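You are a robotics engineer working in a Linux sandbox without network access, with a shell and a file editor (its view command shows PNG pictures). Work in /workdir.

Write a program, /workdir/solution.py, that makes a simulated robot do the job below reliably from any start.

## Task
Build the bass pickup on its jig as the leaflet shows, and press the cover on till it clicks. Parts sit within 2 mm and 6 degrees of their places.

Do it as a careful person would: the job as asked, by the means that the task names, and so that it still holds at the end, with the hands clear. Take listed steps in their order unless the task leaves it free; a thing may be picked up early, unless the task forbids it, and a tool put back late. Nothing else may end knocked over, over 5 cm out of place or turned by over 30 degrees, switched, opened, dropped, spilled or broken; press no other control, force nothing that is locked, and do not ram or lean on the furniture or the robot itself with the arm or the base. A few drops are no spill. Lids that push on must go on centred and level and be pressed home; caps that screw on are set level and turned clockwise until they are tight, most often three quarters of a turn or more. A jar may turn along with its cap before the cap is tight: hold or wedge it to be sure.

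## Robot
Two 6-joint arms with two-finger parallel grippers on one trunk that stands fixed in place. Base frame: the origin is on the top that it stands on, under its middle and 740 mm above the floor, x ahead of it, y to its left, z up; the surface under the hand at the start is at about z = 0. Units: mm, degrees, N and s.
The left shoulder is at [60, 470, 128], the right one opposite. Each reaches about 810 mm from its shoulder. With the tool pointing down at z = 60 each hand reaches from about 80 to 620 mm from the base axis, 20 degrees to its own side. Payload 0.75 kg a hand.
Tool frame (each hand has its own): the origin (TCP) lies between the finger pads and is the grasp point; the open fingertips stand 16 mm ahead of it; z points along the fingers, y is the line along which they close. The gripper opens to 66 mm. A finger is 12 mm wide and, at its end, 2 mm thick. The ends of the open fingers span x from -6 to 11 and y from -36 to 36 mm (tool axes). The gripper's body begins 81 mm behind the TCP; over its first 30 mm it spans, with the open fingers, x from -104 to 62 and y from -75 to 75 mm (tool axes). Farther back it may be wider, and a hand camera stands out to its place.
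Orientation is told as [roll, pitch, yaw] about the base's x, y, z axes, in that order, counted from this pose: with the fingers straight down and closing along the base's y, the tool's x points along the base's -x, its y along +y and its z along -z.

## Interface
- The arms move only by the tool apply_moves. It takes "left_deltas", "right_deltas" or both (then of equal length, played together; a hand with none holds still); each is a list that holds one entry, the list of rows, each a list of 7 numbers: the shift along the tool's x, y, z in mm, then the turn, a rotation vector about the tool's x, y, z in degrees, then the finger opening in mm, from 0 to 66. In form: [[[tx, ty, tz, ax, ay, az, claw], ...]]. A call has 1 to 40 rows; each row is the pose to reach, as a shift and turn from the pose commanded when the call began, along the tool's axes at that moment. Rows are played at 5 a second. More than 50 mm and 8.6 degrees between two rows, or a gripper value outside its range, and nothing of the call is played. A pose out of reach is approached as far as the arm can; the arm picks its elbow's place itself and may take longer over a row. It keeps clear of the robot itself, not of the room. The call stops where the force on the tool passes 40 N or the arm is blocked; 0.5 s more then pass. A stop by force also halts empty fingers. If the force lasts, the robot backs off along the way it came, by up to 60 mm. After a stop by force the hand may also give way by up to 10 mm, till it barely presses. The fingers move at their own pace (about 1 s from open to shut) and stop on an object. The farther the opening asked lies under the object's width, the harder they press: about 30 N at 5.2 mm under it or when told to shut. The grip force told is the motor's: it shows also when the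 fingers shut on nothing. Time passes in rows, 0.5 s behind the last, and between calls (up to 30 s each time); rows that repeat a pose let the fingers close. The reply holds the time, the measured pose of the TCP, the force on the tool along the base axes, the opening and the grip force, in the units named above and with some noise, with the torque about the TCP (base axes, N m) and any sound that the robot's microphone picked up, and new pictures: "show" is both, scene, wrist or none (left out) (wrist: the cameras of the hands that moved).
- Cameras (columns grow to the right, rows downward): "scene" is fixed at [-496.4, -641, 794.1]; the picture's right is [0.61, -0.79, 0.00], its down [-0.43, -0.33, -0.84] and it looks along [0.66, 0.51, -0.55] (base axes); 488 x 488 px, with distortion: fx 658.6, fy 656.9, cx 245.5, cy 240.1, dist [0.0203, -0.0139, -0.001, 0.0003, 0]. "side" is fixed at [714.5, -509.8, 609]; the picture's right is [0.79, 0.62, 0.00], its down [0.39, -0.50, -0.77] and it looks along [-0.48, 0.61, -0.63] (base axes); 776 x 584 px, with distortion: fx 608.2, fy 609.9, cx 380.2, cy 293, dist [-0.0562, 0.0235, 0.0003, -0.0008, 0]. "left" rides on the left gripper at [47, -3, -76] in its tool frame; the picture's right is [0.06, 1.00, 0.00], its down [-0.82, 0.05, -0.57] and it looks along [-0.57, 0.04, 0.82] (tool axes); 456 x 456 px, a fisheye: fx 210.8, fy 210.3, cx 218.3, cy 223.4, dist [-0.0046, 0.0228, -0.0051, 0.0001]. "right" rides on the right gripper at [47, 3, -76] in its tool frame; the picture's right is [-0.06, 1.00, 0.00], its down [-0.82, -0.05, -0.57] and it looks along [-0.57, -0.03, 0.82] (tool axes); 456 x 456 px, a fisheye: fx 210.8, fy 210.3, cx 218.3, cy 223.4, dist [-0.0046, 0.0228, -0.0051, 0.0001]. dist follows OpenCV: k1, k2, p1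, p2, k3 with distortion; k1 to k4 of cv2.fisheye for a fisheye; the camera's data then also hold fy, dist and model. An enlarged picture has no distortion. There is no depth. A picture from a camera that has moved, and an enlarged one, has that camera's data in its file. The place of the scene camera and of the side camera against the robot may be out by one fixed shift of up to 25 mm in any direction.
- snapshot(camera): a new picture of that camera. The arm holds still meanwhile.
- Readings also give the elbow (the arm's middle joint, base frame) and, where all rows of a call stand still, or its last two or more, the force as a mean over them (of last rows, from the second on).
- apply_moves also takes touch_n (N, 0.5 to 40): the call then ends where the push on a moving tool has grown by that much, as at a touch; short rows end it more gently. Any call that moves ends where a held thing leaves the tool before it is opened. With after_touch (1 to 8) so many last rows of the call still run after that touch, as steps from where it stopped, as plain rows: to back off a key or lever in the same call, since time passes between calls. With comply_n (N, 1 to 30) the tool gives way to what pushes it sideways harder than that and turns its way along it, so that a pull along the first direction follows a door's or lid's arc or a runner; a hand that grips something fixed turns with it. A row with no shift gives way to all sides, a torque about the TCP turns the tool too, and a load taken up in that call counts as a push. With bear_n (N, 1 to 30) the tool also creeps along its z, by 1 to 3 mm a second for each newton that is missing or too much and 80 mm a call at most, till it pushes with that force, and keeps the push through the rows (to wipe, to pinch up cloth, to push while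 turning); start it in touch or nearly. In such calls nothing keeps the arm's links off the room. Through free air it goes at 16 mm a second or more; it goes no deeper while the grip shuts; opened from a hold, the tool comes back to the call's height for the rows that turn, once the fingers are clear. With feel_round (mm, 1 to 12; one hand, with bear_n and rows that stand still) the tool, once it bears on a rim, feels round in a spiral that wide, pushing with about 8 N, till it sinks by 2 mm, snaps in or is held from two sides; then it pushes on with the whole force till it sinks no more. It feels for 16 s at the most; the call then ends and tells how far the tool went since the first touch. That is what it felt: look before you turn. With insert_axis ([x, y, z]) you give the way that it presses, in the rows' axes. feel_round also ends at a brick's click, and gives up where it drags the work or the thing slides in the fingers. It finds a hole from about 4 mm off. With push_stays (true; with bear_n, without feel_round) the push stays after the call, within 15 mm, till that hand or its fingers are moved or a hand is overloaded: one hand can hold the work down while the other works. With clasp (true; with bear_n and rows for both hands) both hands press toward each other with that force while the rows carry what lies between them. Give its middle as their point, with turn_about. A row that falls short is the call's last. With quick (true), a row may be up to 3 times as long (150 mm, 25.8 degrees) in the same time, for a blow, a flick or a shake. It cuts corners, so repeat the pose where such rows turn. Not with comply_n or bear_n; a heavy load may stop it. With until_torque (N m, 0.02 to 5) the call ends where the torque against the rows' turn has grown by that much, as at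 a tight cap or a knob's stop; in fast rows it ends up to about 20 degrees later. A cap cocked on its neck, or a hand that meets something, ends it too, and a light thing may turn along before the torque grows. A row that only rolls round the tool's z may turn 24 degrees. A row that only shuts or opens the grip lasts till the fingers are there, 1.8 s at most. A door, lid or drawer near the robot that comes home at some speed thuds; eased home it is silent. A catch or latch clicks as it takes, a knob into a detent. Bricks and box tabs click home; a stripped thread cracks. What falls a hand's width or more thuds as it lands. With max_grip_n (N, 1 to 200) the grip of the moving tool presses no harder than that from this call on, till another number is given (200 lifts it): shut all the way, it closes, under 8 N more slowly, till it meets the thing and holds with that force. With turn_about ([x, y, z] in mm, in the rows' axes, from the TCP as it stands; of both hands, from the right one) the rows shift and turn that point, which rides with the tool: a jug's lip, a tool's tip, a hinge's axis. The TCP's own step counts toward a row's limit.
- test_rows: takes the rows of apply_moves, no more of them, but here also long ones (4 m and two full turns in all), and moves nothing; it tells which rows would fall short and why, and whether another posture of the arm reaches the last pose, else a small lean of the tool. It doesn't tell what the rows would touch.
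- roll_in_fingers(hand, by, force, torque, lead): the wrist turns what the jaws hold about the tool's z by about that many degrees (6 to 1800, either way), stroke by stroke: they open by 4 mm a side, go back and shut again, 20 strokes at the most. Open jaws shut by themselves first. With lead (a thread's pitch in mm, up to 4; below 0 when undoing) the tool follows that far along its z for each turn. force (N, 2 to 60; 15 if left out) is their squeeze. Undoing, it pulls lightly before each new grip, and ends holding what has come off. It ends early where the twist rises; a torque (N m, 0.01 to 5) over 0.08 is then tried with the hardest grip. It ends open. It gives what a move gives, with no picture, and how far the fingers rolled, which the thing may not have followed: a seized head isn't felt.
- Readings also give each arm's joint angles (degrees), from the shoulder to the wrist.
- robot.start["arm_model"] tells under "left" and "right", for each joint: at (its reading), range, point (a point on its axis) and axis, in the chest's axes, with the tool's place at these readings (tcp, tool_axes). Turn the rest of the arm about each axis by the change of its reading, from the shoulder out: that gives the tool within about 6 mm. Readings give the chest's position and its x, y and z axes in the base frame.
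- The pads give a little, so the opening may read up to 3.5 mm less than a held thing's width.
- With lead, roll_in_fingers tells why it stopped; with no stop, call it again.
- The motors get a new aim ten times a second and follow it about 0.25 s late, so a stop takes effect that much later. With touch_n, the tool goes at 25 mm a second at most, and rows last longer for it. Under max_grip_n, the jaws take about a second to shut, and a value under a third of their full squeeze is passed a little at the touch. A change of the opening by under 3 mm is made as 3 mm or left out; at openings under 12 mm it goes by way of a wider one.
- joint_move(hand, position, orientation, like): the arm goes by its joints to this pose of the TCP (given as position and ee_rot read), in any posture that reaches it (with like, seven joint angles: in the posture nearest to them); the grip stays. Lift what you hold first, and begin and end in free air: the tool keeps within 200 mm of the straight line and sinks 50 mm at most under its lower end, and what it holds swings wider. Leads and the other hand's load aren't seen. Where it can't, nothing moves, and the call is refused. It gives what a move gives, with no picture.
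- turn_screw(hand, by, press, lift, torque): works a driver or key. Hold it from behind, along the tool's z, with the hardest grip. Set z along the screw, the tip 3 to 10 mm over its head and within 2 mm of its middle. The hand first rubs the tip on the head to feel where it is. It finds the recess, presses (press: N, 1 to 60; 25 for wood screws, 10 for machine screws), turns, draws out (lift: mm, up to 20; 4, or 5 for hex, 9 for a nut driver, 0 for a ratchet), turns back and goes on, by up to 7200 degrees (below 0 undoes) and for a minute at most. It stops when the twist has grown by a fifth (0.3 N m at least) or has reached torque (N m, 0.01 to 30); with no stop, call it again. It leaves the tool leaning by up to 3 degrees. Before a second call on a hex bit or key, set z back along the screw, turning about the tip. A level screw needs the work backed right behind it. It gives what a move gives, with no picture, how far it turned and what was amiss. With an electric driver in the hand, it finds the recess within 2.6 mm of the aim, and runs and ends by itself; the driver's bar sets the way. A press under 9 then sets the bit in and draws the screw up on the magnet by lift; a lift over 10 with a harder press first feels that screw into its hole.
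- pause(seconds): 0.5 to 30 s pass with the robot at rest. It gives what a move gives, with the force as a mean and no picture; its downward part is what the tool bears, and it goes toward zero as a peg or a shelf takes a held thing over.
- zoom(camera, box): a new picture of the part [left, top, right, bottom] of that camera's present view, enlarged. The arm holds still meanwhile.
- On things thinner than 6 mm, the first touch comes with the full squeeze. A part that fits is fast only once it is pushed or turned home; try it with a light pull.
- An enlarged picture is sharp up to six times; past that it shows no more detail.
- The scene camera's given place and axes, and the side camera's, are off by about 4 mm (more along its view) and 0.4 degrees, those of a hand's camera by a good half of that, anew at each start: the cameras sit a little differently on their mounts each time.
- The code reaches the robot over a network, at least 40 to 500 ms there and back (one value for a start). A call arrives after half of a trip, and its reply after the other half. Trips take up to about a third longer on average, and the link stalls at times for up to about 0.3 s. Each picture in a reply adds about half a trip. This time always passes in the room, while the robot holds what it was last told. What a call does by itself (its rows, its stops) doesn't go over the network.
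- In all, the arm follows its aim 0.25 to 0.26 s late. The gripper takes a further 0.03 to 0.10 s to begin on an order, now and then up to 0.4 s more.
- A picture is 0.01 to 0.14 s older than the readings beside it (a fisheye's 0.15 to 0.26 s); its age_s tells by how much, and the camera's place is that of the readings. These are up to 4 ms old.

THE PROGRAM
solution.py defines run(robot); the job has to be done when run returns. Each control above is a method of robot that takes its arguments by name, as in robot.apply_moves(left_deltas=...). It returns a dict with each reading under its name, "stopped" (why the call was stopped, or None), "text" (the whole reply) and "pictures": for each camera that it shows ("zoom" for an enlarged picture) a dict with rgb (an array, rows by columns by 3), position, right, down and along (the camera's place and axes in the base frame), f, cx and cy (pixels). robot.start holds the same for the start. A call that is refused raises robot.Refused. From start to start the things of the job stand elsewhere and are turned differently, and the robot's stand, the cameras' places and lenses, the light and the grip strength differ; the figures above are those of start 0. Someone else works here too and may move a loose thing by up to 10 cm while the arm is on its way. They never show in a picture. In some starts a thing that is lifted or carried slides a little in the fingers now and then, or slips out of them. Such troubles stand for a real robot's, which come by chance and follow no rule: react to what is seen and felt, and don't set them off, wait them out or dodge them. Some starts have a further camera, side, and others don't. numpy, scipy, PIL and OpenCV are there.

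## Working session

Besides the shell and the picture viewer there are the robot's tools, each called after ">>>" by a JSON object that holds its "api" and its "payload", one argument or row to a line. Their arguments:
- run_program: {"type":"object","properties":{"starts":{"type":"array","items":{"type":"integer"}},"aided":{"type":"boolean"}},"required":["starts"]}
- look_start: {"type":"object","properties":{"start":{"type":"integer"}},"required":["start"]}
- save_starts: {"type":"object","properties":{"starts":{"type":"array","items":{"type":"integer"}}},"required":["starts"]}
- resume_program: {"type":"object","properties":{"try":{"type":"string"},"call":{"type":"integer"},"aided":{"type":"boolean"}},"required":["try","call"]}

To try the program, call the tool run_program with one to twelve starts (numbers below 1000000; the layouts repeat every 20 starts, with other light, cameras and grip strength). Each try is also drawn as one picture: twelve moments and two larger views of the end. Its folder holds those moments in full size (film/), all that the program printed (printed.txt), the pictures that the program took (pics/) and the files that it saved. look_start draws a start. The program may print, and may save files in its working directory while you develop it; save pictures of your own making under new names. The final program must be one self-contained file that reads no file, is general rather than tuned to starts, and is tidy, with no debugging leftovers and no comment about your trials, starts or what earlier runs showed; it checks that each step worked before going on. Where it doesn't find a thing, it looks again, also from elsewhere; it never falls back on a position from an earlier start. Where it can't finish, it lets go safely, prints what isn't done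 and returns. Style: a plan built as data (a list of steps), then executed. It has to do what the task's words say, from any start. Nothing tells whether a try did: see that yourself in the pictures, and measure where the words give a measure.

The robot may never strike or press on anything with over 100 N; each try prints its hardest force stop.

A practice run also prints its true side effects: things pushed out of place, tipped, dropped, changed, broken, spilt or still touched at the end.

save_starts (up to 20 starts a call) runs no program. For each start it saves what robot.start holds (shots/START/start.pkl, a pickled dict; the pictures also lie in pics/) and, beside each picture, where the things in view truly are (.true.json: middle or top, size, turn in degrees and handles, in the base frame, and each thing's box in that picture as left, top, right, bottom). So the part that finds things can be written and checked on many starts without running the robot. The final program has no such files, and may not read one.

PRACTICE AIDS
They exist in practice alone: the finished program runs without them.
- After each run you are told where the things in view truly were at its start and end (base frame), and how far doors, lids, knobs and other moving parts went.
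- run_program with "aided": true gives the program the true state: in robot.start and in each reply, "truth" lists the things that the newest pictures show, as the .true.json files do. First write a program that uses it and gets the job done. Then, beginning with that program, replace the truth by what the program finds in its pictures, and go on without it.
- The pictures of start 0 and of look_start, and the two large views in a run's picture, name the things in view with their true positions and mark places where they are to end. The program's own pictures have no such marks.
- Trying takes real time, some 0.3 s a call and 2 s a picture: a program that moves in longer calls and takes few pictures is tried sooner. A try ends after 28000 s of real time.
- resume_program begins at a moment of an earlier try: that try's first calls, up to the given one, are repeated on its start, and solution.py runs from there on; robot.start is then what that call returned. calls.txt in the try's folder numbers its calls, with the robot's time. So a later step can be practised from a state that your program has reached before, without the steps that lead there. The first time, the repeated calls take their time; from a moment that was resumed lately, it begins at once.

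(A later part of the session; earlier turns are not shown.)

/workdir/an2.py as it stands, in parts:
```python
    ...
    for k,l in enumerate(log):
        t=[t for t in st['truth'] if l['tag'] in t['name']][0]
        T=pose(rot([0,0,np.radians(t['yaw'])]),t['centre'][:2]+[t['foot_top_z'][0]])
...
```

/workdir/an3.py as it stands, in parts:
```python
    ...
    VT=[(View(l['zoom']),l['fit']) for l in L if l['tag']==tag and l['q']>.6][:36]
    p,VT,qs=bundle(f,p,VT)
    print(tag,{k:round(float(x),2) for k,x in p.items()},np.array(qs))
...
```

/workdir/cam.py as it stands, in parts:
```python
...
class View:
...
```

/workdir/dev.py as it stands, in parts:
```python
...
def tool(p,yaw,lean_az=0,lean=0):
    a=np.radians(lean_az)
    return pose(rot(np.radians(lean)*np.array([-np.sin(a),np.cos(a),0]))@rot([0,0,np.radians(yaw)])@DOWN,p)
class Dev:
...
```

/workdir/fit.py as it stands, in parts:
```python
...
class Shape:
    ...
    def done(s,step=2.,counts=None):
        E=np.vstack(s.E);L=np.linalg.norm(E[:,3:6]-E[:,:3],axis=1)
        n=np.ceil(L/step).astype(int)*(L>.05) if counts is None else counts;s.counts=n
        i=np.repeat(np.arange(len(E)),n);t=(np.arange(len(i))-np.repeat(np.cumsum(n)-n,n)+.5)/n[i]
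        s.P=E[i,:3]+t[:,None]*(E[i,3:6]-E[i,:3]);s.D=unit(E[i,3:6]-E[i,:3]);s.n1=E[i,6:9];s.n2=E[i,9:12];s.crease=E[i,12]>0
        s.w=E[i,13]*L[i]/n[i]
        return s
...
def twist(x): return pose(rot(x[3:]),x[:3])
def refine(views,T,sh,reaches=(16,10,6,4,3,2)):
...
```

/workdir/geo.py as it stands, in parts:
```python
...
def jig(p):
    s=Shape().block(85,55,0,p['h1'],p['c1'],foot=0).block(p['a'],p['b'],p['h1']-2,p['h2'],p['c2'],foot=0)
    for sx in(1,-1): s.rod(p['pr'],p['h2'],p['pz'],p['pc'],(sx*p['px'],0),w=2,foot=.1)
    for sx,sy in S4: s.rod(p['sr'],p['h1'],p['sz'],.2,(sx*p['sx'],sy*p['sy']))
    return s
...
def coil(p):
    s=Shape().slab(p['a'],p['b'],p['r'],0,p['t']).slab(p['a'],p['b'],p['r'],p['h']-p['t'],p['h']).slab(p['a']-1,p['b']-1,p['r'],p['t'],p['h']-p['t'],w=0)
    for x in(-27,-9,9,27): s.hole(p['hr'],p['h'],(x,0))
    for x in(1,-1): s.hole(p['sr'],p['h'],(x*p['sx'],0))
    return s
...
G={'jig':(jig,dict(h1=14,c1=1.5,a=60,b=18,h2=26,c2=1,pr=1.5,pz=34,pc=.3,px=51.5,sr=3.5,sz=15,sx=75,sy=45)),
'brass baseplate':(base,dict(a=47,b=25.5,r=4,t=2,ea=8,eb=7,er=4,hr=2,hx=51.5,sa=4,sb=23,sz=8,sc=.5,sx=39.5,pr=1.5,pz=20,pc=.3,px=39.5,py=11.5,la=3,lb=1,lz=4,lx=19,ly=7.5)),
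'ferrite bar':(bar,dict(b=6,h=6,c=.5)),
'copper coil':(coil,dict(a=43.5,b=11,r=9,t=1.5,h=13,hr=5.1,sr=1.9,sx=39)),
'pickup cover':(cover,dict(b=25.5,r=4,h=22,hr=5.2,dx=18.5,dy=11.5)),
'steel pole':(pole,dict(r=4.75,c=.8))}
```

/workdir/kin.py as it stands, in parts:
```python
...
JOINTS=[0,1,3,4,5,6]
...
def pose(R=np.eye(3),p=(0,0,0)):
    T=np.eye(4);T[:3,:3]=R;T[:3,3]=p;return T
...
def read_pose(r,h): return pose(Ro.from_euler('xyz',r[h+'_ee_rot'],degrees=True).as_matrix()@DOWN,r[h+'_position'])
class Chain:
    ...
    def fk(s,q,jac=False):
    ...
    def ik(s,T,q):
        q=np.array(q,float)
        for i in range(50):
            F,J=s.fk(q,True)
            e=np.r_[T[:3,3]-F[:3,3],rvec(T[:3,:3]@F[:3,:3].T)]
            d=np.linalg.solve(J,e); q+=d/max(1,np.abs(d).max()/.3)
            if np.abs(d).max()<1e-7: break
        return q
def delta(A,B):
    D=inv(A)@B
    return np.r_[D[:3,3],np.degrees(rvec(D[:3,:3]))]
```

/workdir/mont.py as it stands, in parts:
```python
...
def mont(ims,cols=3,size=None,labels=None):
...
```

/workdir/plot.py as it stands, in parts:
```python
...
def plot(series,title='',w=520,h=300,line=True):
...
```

View /workdir/v/a.png

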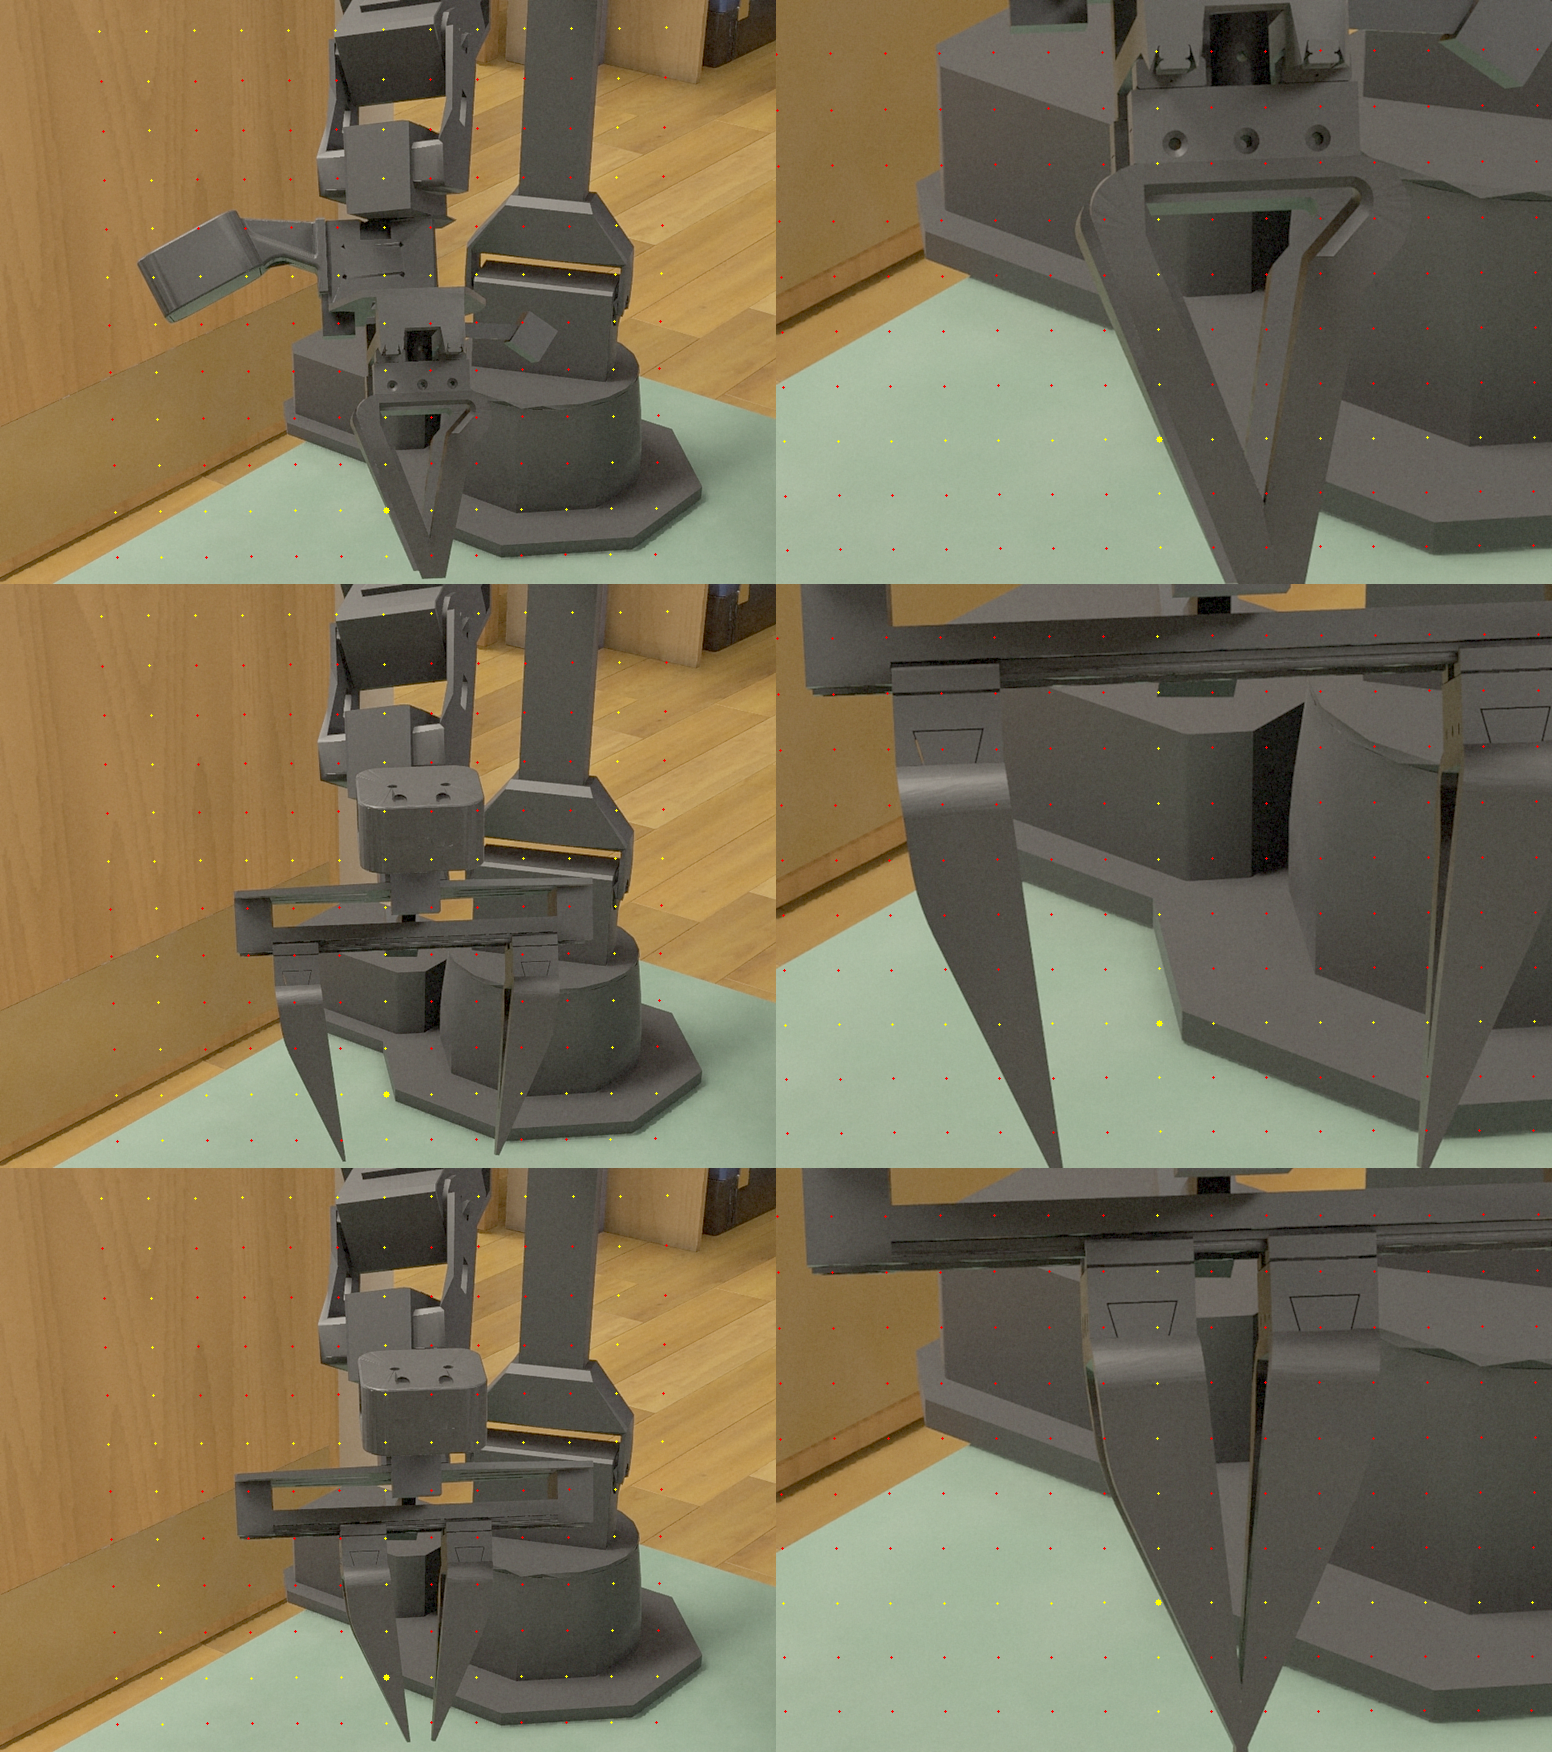

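View /workdir/v/b.png

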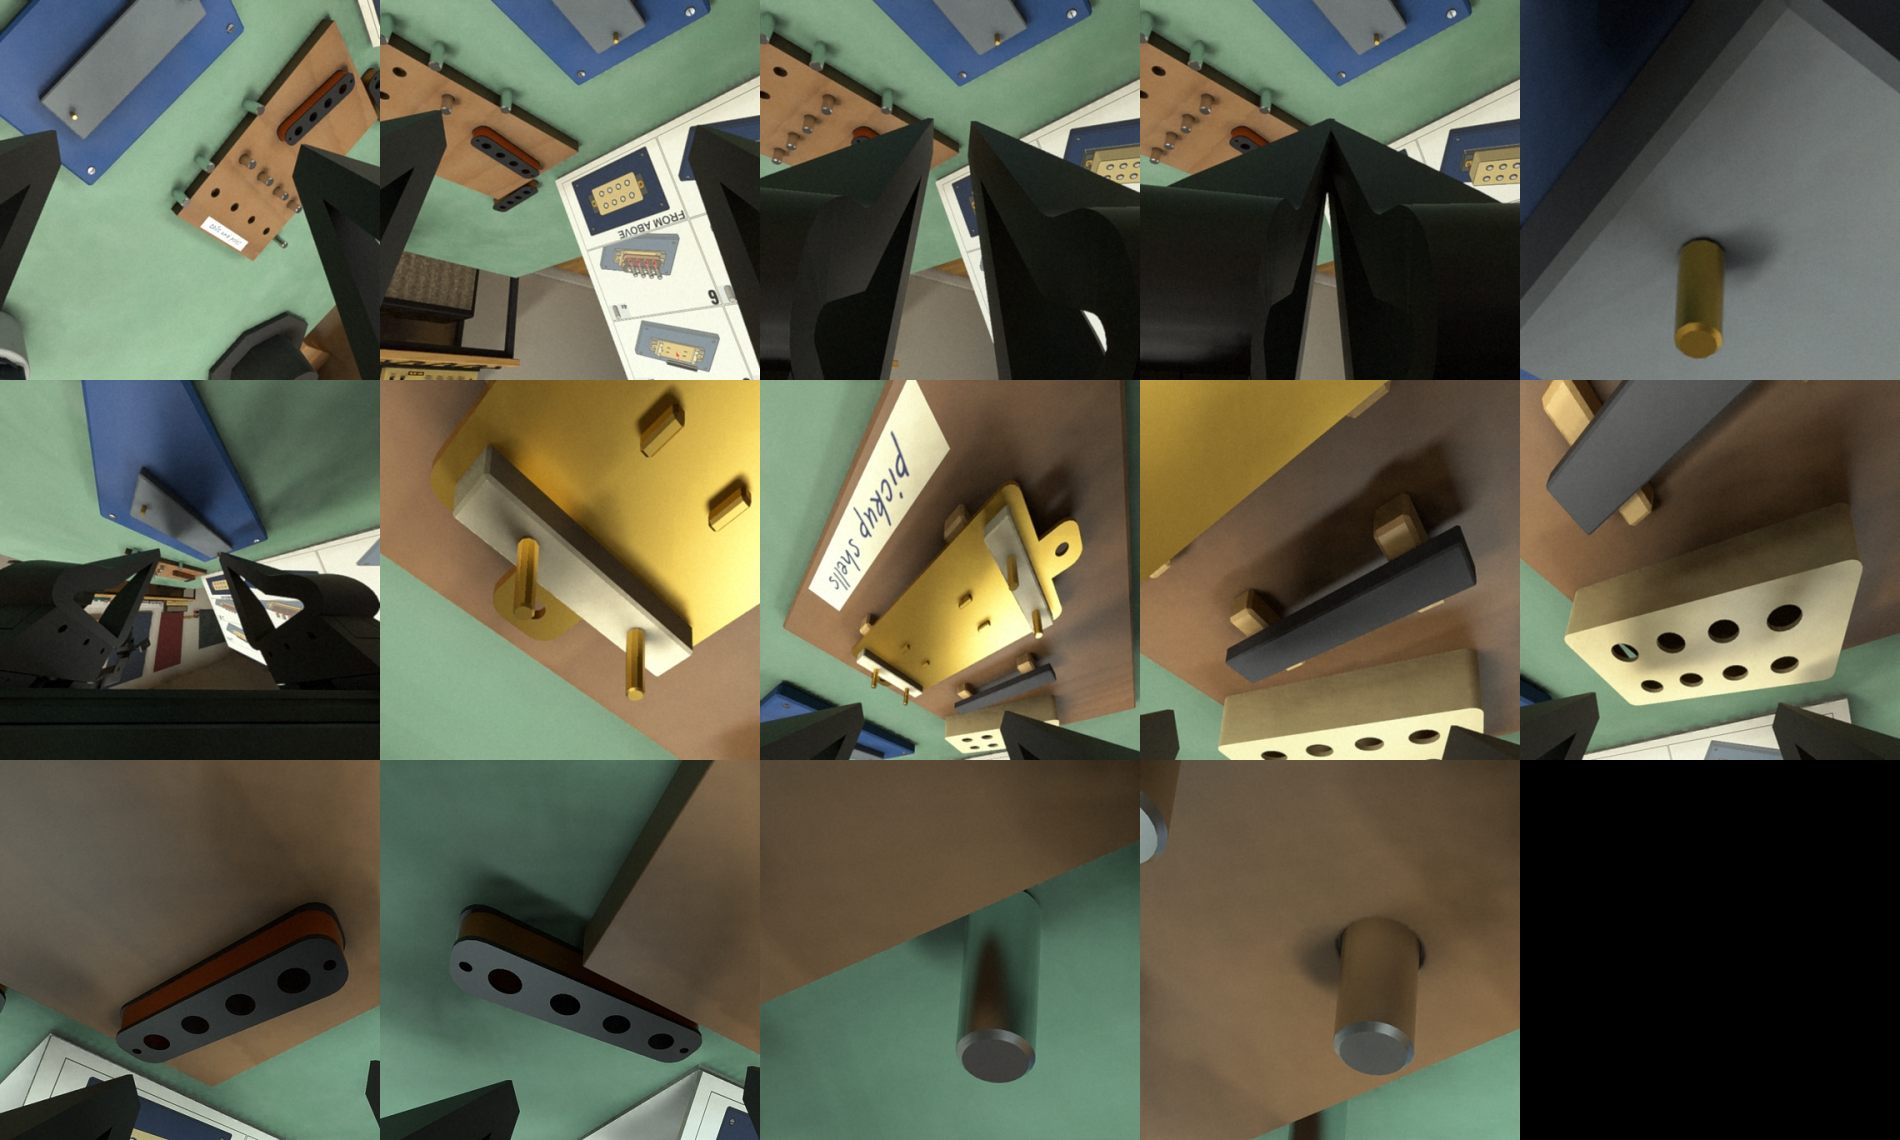

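```bash
cd /workdir; python3 - <<'E'
s=open('geo.py').read()
i=s.index("G={")
s=s[:i]+'''G={'jig':(jig,dict(h1=16,c1=2,a=60,b=19,h2=26,c2=1.2,pr=1.5,pz=34,pc=.35,px=52,sr=2.75,sz=17,sx=74,sy=44)),
'brass baseplate':(base,dict(a=47,b=25.5,r=4.2,t=2,ea=8.3,eb=7,er=4.2,hr=1.9,hx=52,sa=4,sb=22,sz=8.3,sc=.7,sx=39.5,pr=1.5,pz=20,pc=.35,px=39.5,py=11.5,la=3,lb=1,lz=4.6,lx=19,ly=7.35)),
'ferrite bar':(bar,dict(b=6,h=6,c=.5)),
'copper coil':(coil,dict(a=43.5,b=11,r=8.2,t=1.5,h=13,hr=4.9,sr=1.7,sx=39.5)),
'pickup cover':(cover,dict(b=25.5,r=4.2,h=22,hr=5.15,dx=19,dy=11.5)),
'steel pole':(pole,dict(r=4.75,c=.76))}
'''
s=s.replace("(-27,-9,9,27)","(-28.5,-9.5,9.5,28.5)")
open('geo.py','w').write(s)
s=open('an2.py').read()
s=s.replace("        t=[t for t in st['truth'] if l['tag'] in t['name']][0]","        if l['tag'] in('grip','own'): continue\n        l['tag']=l['tag'].replace('pickup jig','jig')\n        t=min([t for t in st['truth'] if l['tag'] in t['name']],key=lambda t:np.linalg.norm(np.subtract(t['centre'],l['r'][l['h']+'_position'])))")
open('an2.py','w').write(s)
E
python3 an2.py 009_start0 008_start1 008_start16 > an2.txt; head -10 an2.txt; sed -i "s/p,VT,qs=bundle(f,p,VT)/p,VT,qs=bundle(f,p,VT,reaches=(3,3,2,2,2,2),fixed=('pc',))/" an3.py; python3 an3.py
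cat > an4.py <<'E'
import pickle,sys
from geo import *
from scipy.optimize import least_squares
np.set_printoptions(precision=2,suppress=True,linewidth=200)
L=pickle.load(open('fits.pkl','rb'))
sh=jig(G['jig'][1]).done()
for run in('008_start1','008_start16'):
  st,_=pickle.load(open(f'runs/{run}/log.pkl','rb'))
  for h in('left','right'):
    ch=Chain(st,h);D=[]
    for l in L:
        if l['run']!=run or l['h']!=h or l['tag']!='jig': continue
        vz,vr=View(l['zoom']),View(l['raw'])
        T,q=refine([vz],l['fit'],sh,(6,4,3,2,2));T2,q2=refine([vr],T,sh,(3,2,2))
        Tt=read_pose(l['r'],h);qq=ch.ik(Tt,np.radians(np.array(l['r'][h+'_joint angles'])[JOINTS]))
        if q>.7: D.append((qq,inv(vz.T)@T,inv(Tt)@vz.T,T,delta(T,T2)))
    print(run,h,len(D),'raw-zoom',np.mean([d[4] for d in D],0),np.std([d[4] for d in D],0))
    X=D[0][2];print(' X spread',np.std([delta(X,d[2]) for d in D],0))
    pickle.dump((ch,D),open(f'cal_{run}_{h}.pkl','wb'))
    def res(x,show=False):
        Jg=pose(rot([0,0,x[14]]),[x[12],x[13],0])@J0
        E=np.array([delta(ch.fk(q+np.radians(x[:6]))@X@twist(x[6:12]*[1,1,1,.01745,.01745,.01745])@M,Jg) for q,M,*_ in D])
        if show: return E
        return np.r_[(E/[.3,.3,.3,.2,.2,.2]).ravel(),x[:6]/2,x[6:9]/2,x[9:12]/.25]
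    J0=D[3][3];J0=pose(rot([0,0,np.arctan2(J0[1,0],J0[0,0])]),[*J0[:2,3],0])
    x=least_squares(res,np.zeros(15),loss='soft_l1').x
    print(' dq',x[:6],'mount',x[6:12],'jig',(pose(rot([0,0,x[14]]),[x[12],x[13],0])@J0)[:2,3]);E=res(x,True);print(' rms',E.std(0),'before',np.std([delta(J0,d[3]) for d in D],0))
    if h=='right': print(np.c_[E,np.degrees([d[0] for d in D])])
E
python3 an4.py
```

```text
009_start0 12 jig 0.73 [  7.47 -22.71  14.53   1.09   0.86  17.49]
009_start0 13 jig 0.81 [ 0.23  0.53  5.54  0.35  1.5  -0.77]
009_start0 14 brass baseplate 0.82 [-1.43  0.41  4.69  1.56 -0.75 -0.85]
009_start0 15 brass baseplate 0.83 [-1.53 -0.91  5.05  1.76 -0.65 -0.88]
009_start0 16 ferrite bar 0.97 [-2.76 -0.07  4.54 -0.52 -0.62 -0.99]
009_start0 17 pickup cover 0.96 [-3.2  -0.62  4.84  1.93 -0.04 -1.1 ]
009_start0 18 copper coil 0.85 [ 2.71 -2.51  1.51 -3.04 -1.38 -2.53]
009_start0 19 copper coil 0.75 [ 1.95  0.61  0.98 -0.36 -3.09 -3.24]
009_start0 20 steel pole 0.1 [ -9.33 -13.41   8.97  -1.83  -6.37 -20.05]
009_start0 21 steel pole 0.72 [-3.11 -3.66  1.44 -1.19  3.18 -3.98]
jig {'h1': 14.53, 'c1': 2.27, 'a': 59.79, 'b': 18.88, 'h2': 24.5, 'c2': 1.15, 'pr': 1.54, 'pz': 31.75, 'pc': 0.35, 'px': 52.09, 'sr': 2.72, 'sz': 15.49, 'sx': 74.1, 'sy': 44.15} [0.44 0.81 0.87 0.9  0.9  0.91 0.93 0.86 0.92 0.85 0.87 0.95 0.92 0.91 0.87 0.82 0.87 0.93 0.94 0.88 0.85 0.88 0.96 0.91 0.88 0.84 0.84 0.76 0.95 0.94 0.89 0.87 0.91 0.89 0.86 0.95]
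brass baseplate {'a': 47.05, 'b': 25.52, 'r': 4.23, 't': 0.28, 'ea': 8.13, 'eb': 7.05, 'er': 4.15, 'hr': 1.89, 'hx': 52.01, 'sa': 3.98, 'sb': 21.92, 'sz': 6.51, 'sc': 0.55, 'sx': 39.51, 'pr': 1.43, 'pz': 18.33, 'pc': 0.35, 'px': 39.54, 'py': 11.51, 'la': 3.0, 'lb': 1.04, 'lz': 2.92, 'lx': 19.02, 'ly': 7.39} [0.68 0.8  0.85 0.88 0.85 0.8  0.86 0.85 0.91 0.92 0.8  0.87]
ferrite bar {'b': 6.01, 'h': 5.65, 'c': 0.45} [0.96 0.89 0.88 0.89 0.91 0.96 0.94 0.89 0.74 0.87 0.96]
copper coil {'a': 43.51, 'b': 11.05, 'r': 8.14, 't': 0.57, 'h': 12.84, 'hr': 4.83, 'sr': 1.65, 'sx': 39.5} [0.72 0.62 0.91 0.91 0.82 0.94 0.91 0.84 0.96 0.84 0.79 0.9 ]
pickup cover {'b': 25.53, 'r': 4.16, 'h': 21.47, 'hr': 5.12, 'dx': 18.98, 'dy': 11.5} [0.96 0.9  0.94 0.95 0.93 0.98 0.97 1.   0.98 0.93 0.98]
steel pole {'r': 4.75, 'c': 0.77} [0.67 0.71 0.81 0.7  0.72 0.73 0.79 0.7  0.74 0.71]
008_start1 left 18 raw-zoom [-0.13 -0.09 -0.09 -0.04 -0.   -0.04] [0.31 0.33 0.16 0.13 0.21 0.09]
 X spread [0.63 0.53 0.39 0.04 0.04 0.03]
 dq [ 0.   -0.16  0.02  0.86  0.59  0.73] mount [-1.21  0.54 -0.14 -0.05 -0.2  -0.12] jig [298.21  40.45]
 rms [0.13 0.15 0.1  0.13 0.14 0.05] before [1.1  0.91 0.64 0.24 0.17 0.16]
008_start1 right 18 raw-zoom [ 0.15 -0.09 -0.13 -0.08 -0.06 -0.04] [0.28 0.23 0.14 0.1  0.18 0.04]
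 X spread [0.41 0.41 0.28 0.04 0.03 0.03]
 dq [-0.   -0.3   0.37 -1.18  1.75 -1.46] mount [2.31 2.22 0.61 0.14 0.3  0.09] jig [297.44  39.48]
 rms [0.1  0.17 0.21 0.16 0.12 0.04] before [2.1  2.88 0.93 0.36 0.32 0.29]
[[  -0.1    -0.17    0.08    0.08   -0.06    0.03   67.45   38.67   57.5    -9.05   78.08    4.21]
 [   0.1    -0.03   -0.28    0.19   -0.08    0.02   67.56   28.05   76.71   -7.16   55.92    5.18]
 [  -0.09    0.38    0.23    0.14    0.22    0.02   63.35   27.92   74.52    6.51   56.54   -4.26]
 [   0.01   -0.04   -0.07   -0.12    0.25    0.02   62.87   40.45   56.34    7.95   77.53  -42.48]
 [  -0.06   -0.3     0.14    0.1     0.04    0.05   62.42   30.18   77.44   11.45   55.73  -87.36]
 [   0.01   -0.05   -0.31    0.03    0.02   -0.02   64.74   31.61   70.05    4.27   64.08 -120.63]
 [  -0.2     0.41   -0.31    0.17   -0.16   -0.08   67.05   35.44   59.77   -4.84   70.83 -146.14]
 [  -0.01    0.02   -0.04    0.11   -0.08   -0.08   67.28   35.64   66.95   -5.76   67.86  -96.55]
 [  -0.03   -0.15   -0.06   -0.19    0.31    0.05   62.72   30.18   69.7    12.05   61.87  -66.9 ]
 [   0.32    0.     -0.2    -0.21   -0.01    0.02   62.88   33.95   60.6     5.58   70.87  -23.05]
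 [   0.02    0.16    0.51    0.12   -0.     -0.03   70.42   34.67   66.47  -12.28   66.91   29.15]
 [  -0.04   -0.11    0.13   -0.25    0.01   -0.     64.8    38.     53.94   -0.09   80.37   59.53]
 [  -0.01    0.11    0.27   -0.21    0.05   -0.     63.18   41.61   52.26    4.1    79.86   97.17]
 [  -0.03   -0.01   -0.07   -0.04   -0.11   -0.04   68.65   29.93   77.05  -15.53   54.21  160.61]
 [   0.12    0.04    0.06   -0.22    0.03   -0.02   64.93   34.92   62.32    5.51   67.6   108.86]
 [  -0.03   -0.16    0.2     0.26    0.08    0.04   71.46   27.72   75.04  -19.65   57.76   84.68]
 [   0.02   -0.04   -0.06   -0.08    0.04    0.01   66.06   34.21   62.67   -3.52   70.47   32.1 ]
 [   0.07    0.15   -0.13   -0.12   -0.04   -0.     62.11   36.02   60.85    8.6    76.54   -4.27]]
008_start16 left 15 raw-zoom [ 0.03  0.06  0.33  0.41  0.02 -0.01] [0.33 0.37 0.62 0.38 0.33 0.05]
 X spread [0.57 0.62 0.39 0.05 0.04 0.04]
 dq [-0.    0.51 -0.7  -0.04  0.12 -1.58] mount [ 0.39  0.   -0.32  0.1  -0.19 -0.1 ] jig [165.53  37.9 ]
 rms [0.88 0.18 0.63 0.4  0.4  0.05] before [1.32 0.92 0.84 0.52 0.49 0.08]
008_start16 right 15 raw-zoom [-0.19  0.03  0.21  0.04  0.15  0.  ] [0.31 0.38 0.54 0.55 0.42 0.12]
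 X spread [0.45 0.41 0.37 0.06 0.03 0.04]
 dq [-0.    0.2   0.05  1.59  0.23  0.4 ] mount [ 1.02 -2.25  3.61 -0.1  -0.11 -0.08] jig [157.65  40.55]
 rms [0.55 1.   1.61 0.72 0.2  0.11] before [0.74 1.4  1.94 0.69 0.26 0.14]
[[  -0.06   -0.09   -0.36   -0.14   -0.08    0.12   74.05   23.38   83.83   -7.29   53.44    6.15]
 [   0.36   -0.09    0.22   -0.02   -0.17    0.22   69.6    23.39   81.73    6.43   53.84   -4.33]
 [   0.32    0.32   -0.22    0.49    0.09    0.12   69.13   34.97   66.15    8.1    73.09  -42.96]
 [  -0.11    0.05    0.08    0.23   -0.08   -0.18   68.91   25.71   84.51   11.6    53.1   -87.96]
 [  -0.37    0.42   -0.86   -0.24    0.1    -0.06   71.08   27.22   77.62    4.24   61.05 -121.02]
 [   0.8    -3.19    4.91   -2.59   -0.34   -0.17   73.26   30.19   69.16   -5.13   66.68 -145.71]
 [   0.09    0.3     0.19    0.3     0.06    0.01   68.8    25.26   77.42   12.49   58.86  -67.53]
 [  -0.09   -0.1     0.42   -0.06   -0.06    0.12   68.9    28.24   70.24    5.54   66.89  -23.77]
 [   0.03   -0.1    -0.74   -0.19    0.     -0.     77.09   30.27   74.89  -12.98   63.77   30.62]
 [   0.02    0.09   -0.3    -0.04   -0.05    0.03   71.09   31.99   64.79   -0.27   75.65   59.55]
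 [   0.21   -0.18   -0.72   -0.23   -0.28   -0.09   69.03   35.64   63.56    4.31   75.27   96.39]
 [   0.03    0.18    1.96    0.48    0.55   -0.14   70.94   30.12   70.65    5.78   64.27  107.84]
 [  -1.25   -0.03    0.25    0.65    0.18   -0.07   78.18   23.36   82.05  -20.63   55.23   86.67]
 [  -0.01    0.21   -0.47   -0.04    0.04    0.03   72.62   28.68   72.35   -3.98   66.28   32.75]
 [  -1.4    -2.4     3.55   -0.19    0.1     0.07   68.43   30.55   70.51    8.55   72.37   -4.75]]
```

```bash
cd /workdir
cat > solution.py <<'E'
import numpy as np, sys, pickle
sys.path.insert(0,'/workdir')
from dev import *
def run(robot):
    d=Dev(robot);h='right';ch=d.ch[h];log=[]
    d.go('left',tool([280,330,200],0))
    T=tool([300,40,100],90,-115,25);d.go(h,T)
    Q=[ch.ik(T,np.radians(np.array(d.r[h+'_joint angles'])[JOINTS]))]
    def go(q,n,tag):
        qs=[Q[0]+(q-Q[0])*i/n for i in range(1,n+1)]
        r=robot.apply_moves(**{h+'_deltas':[[list(delta(d.C[h],ch.fk(x)))+[66] for x in qs]]})
        d.C[h]=ch.fk(q);Q[0]=q
        log.append((tag,q,{a:b for a,b in r.items() if a not in('pictures','truth','text')}))
    def cart(v,n,tag): go(ch.ik(pose(np.eye(3),v)@d.C[h],Q[0]),n,tag)
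    for j,st in((4,.03),(3,.03),(0,.012),(2,.03)):
        e=np.eye(6)[j]
        go(Q[0]-e*np.radians(1.5),3,'pre');go(Q[0]+e*np.radians(1.5),3,'pre')
        for i in range(30): go(Q[0]+e*np.radians(st),1,'j%d'%j)
    for st,n in((.3,1),(1,1),(1,5)):
        cart([0,0,25],4,'pre');cart([0,0,-25],8,'pre')
        for i in range(20): cart([0,0,-st],n,'z%g/%d'%(st,n))
        cart([0,0,st*20],4,'pre')
    for i in range(10): go(Q[0]+np.radians([0,0,0,0,0,0]),1,'zero')
    pickle.dump((0,{k:v for k,v in robot.start.items() if k!='pictures'},log),open('log.pkl','wb'))
E
cat > an1.py <<'E'
import pickle,numpy as np,cv2,sys
from kin import *;from plot import *;from mont import mont
np.set_printoptions(precision=2,suppress=True,linewidth=200)
_,st,log=pickle.load(open(f'{sys.argv[1]}/log.pkl','rb'))
ch=Chain(st,'right')
qc=np.degrees([l[1] for l in log]);qr=np.array([l[2]['right_joint angles'] for l in log])[:,JOINTS]
print(qc[0])
P=np.array([read_pose(l[2],'right')[:3,3] for l in log]);Pc=np.array([ch.fk(l[1])[:3,3] for l in log])
tags=np.array([l[0] for l in log]);ims=[]
a=np.arctan2(510,240);B=np.array([[np.cos(a),np.sin(a),0],[-np.sin(a),np.cos(a),0],[0,0,1]])
for t in dict.fromkeys(tags):
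    if t in('pre','zero'): continue
    m=np.flatnonzero(tags==t);m=np.r_[m[0]-1,m]
    X=(P[m]-P[m[0]])@B.T;Y=(Pc[m]-Pc[m[0]])@B.T
    ims.append(plot(list((X-Y).T),t+' err rad(b) tan(r) z(g)',w=400,h=250));ims.append(plot(list((qr-qc)[m].T),t+' joints',w=400,h=250))
cv2.imwrite('v/a.png',mont(ims,4))
E
```

```text
(no output)
```

>>> {"api": "run_program", "payload": {
  "starts": [1],
  "aided": true
}}

```text
start 1: the program ran to its end; ended at 192 s after 209 calls; force stops 0; side effects: none; picture: runs/010_start1/film.png
truly, at the start (base frame, mm): pickup jig middle [302.0, 42.0, 17.0], turned -82.0 degrees; brass baseplate middle [267.0, 238.0, 26.0], turned -89.0 degrees; ferrite bar middle [327.0, 239.0, 19.0], turned -89.0 degrees; copper coil middle [292.0, -104.0, 21.0], turned 29.0 degrees; copper coil middle [417.0, -111.0, 21.0], turned 85.0 degrees; steel pole middle [379.0, -77.0, 12.0], turned 17.0 degrees; steel pole middle [438.0, -255.0, 12.0], turned 14.0 degrees; steel pole middle [209.0, -82.0, 12.0], turned -80.0 degrees; steel pole middle [250.0, -219.0, 18.0], turned -90.0 degrees; steel pole middle [377.0, -249.0, 12.0], turned 120.0 degrees; steel pole middle [343.0, -250.0, 12.0], turned -50.0 degrees; steel pole middle [292.0, -183.0, 18.0], turned -90.0 degrees; steel pole middle [292.0, -219.0, 18.0], turned -90.0 degrees; pickup cover middle [395.0, 239.0, 19.0], turned -89.0 degrees; shell board middle [322.0, 239.0, 8.0], turned -89.0 degrees; pole block middle [320.0, -165.0, 7.0], turned -90.0 degrees
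truly, at the end (base frame, mm): pickup jig middle [302.0, 42.0, 17.0], turned -82.0 degrees; brass baseplate middle [267.0, 238.0, 26.0], turned -89.0 degrees; ferrite bar middle [327.0, 239.0, 19.0], turned -89.0 degrees; copper coil middle [292.0, -104.0, 21.0], turned 29.0 degrees; copper coil middle [417.0, -111.0, 21.0], turned 85.0 degrees; steel pole middle [379.0, -77.0, 12.0], turned 17.0 degrees; steel pole middle [438.0, -255.0, 12.0], turned 14.0 degrees; steel pole middle [209.0, -82.0, 12.0], turned -80.0 degrees; steel pole middle [250.0, -219.0, 18.0], turned -90.0 degrees; steel pole middle [377.0, -249.0, 12.0], turned 120.0 degrees; steel pole middle [343.0, -250.0, 12.0], turned -50.0 degrees; steel pole middle [292.0, -183.0, 18.0], turned -90.0 degrees; steel pole middle [292.0, -219.0, 18.0], turned -90.0 degrees; pickup cover middle [395.0, 239.0, 19.0], turned -89.0 degrees; pole block middle [320.0, -165.0, 7.0], turned -90.0 degrees; shell board middle [322.0, 239.0, 8.0], turned -89.0 degrees
```

```bash
cd /workdir; python3 an1.py $(ls -d runs/* | tail -1)
```

```text
[ 64.76  27.56  78.94   0.1   47.04 -25.33]
```

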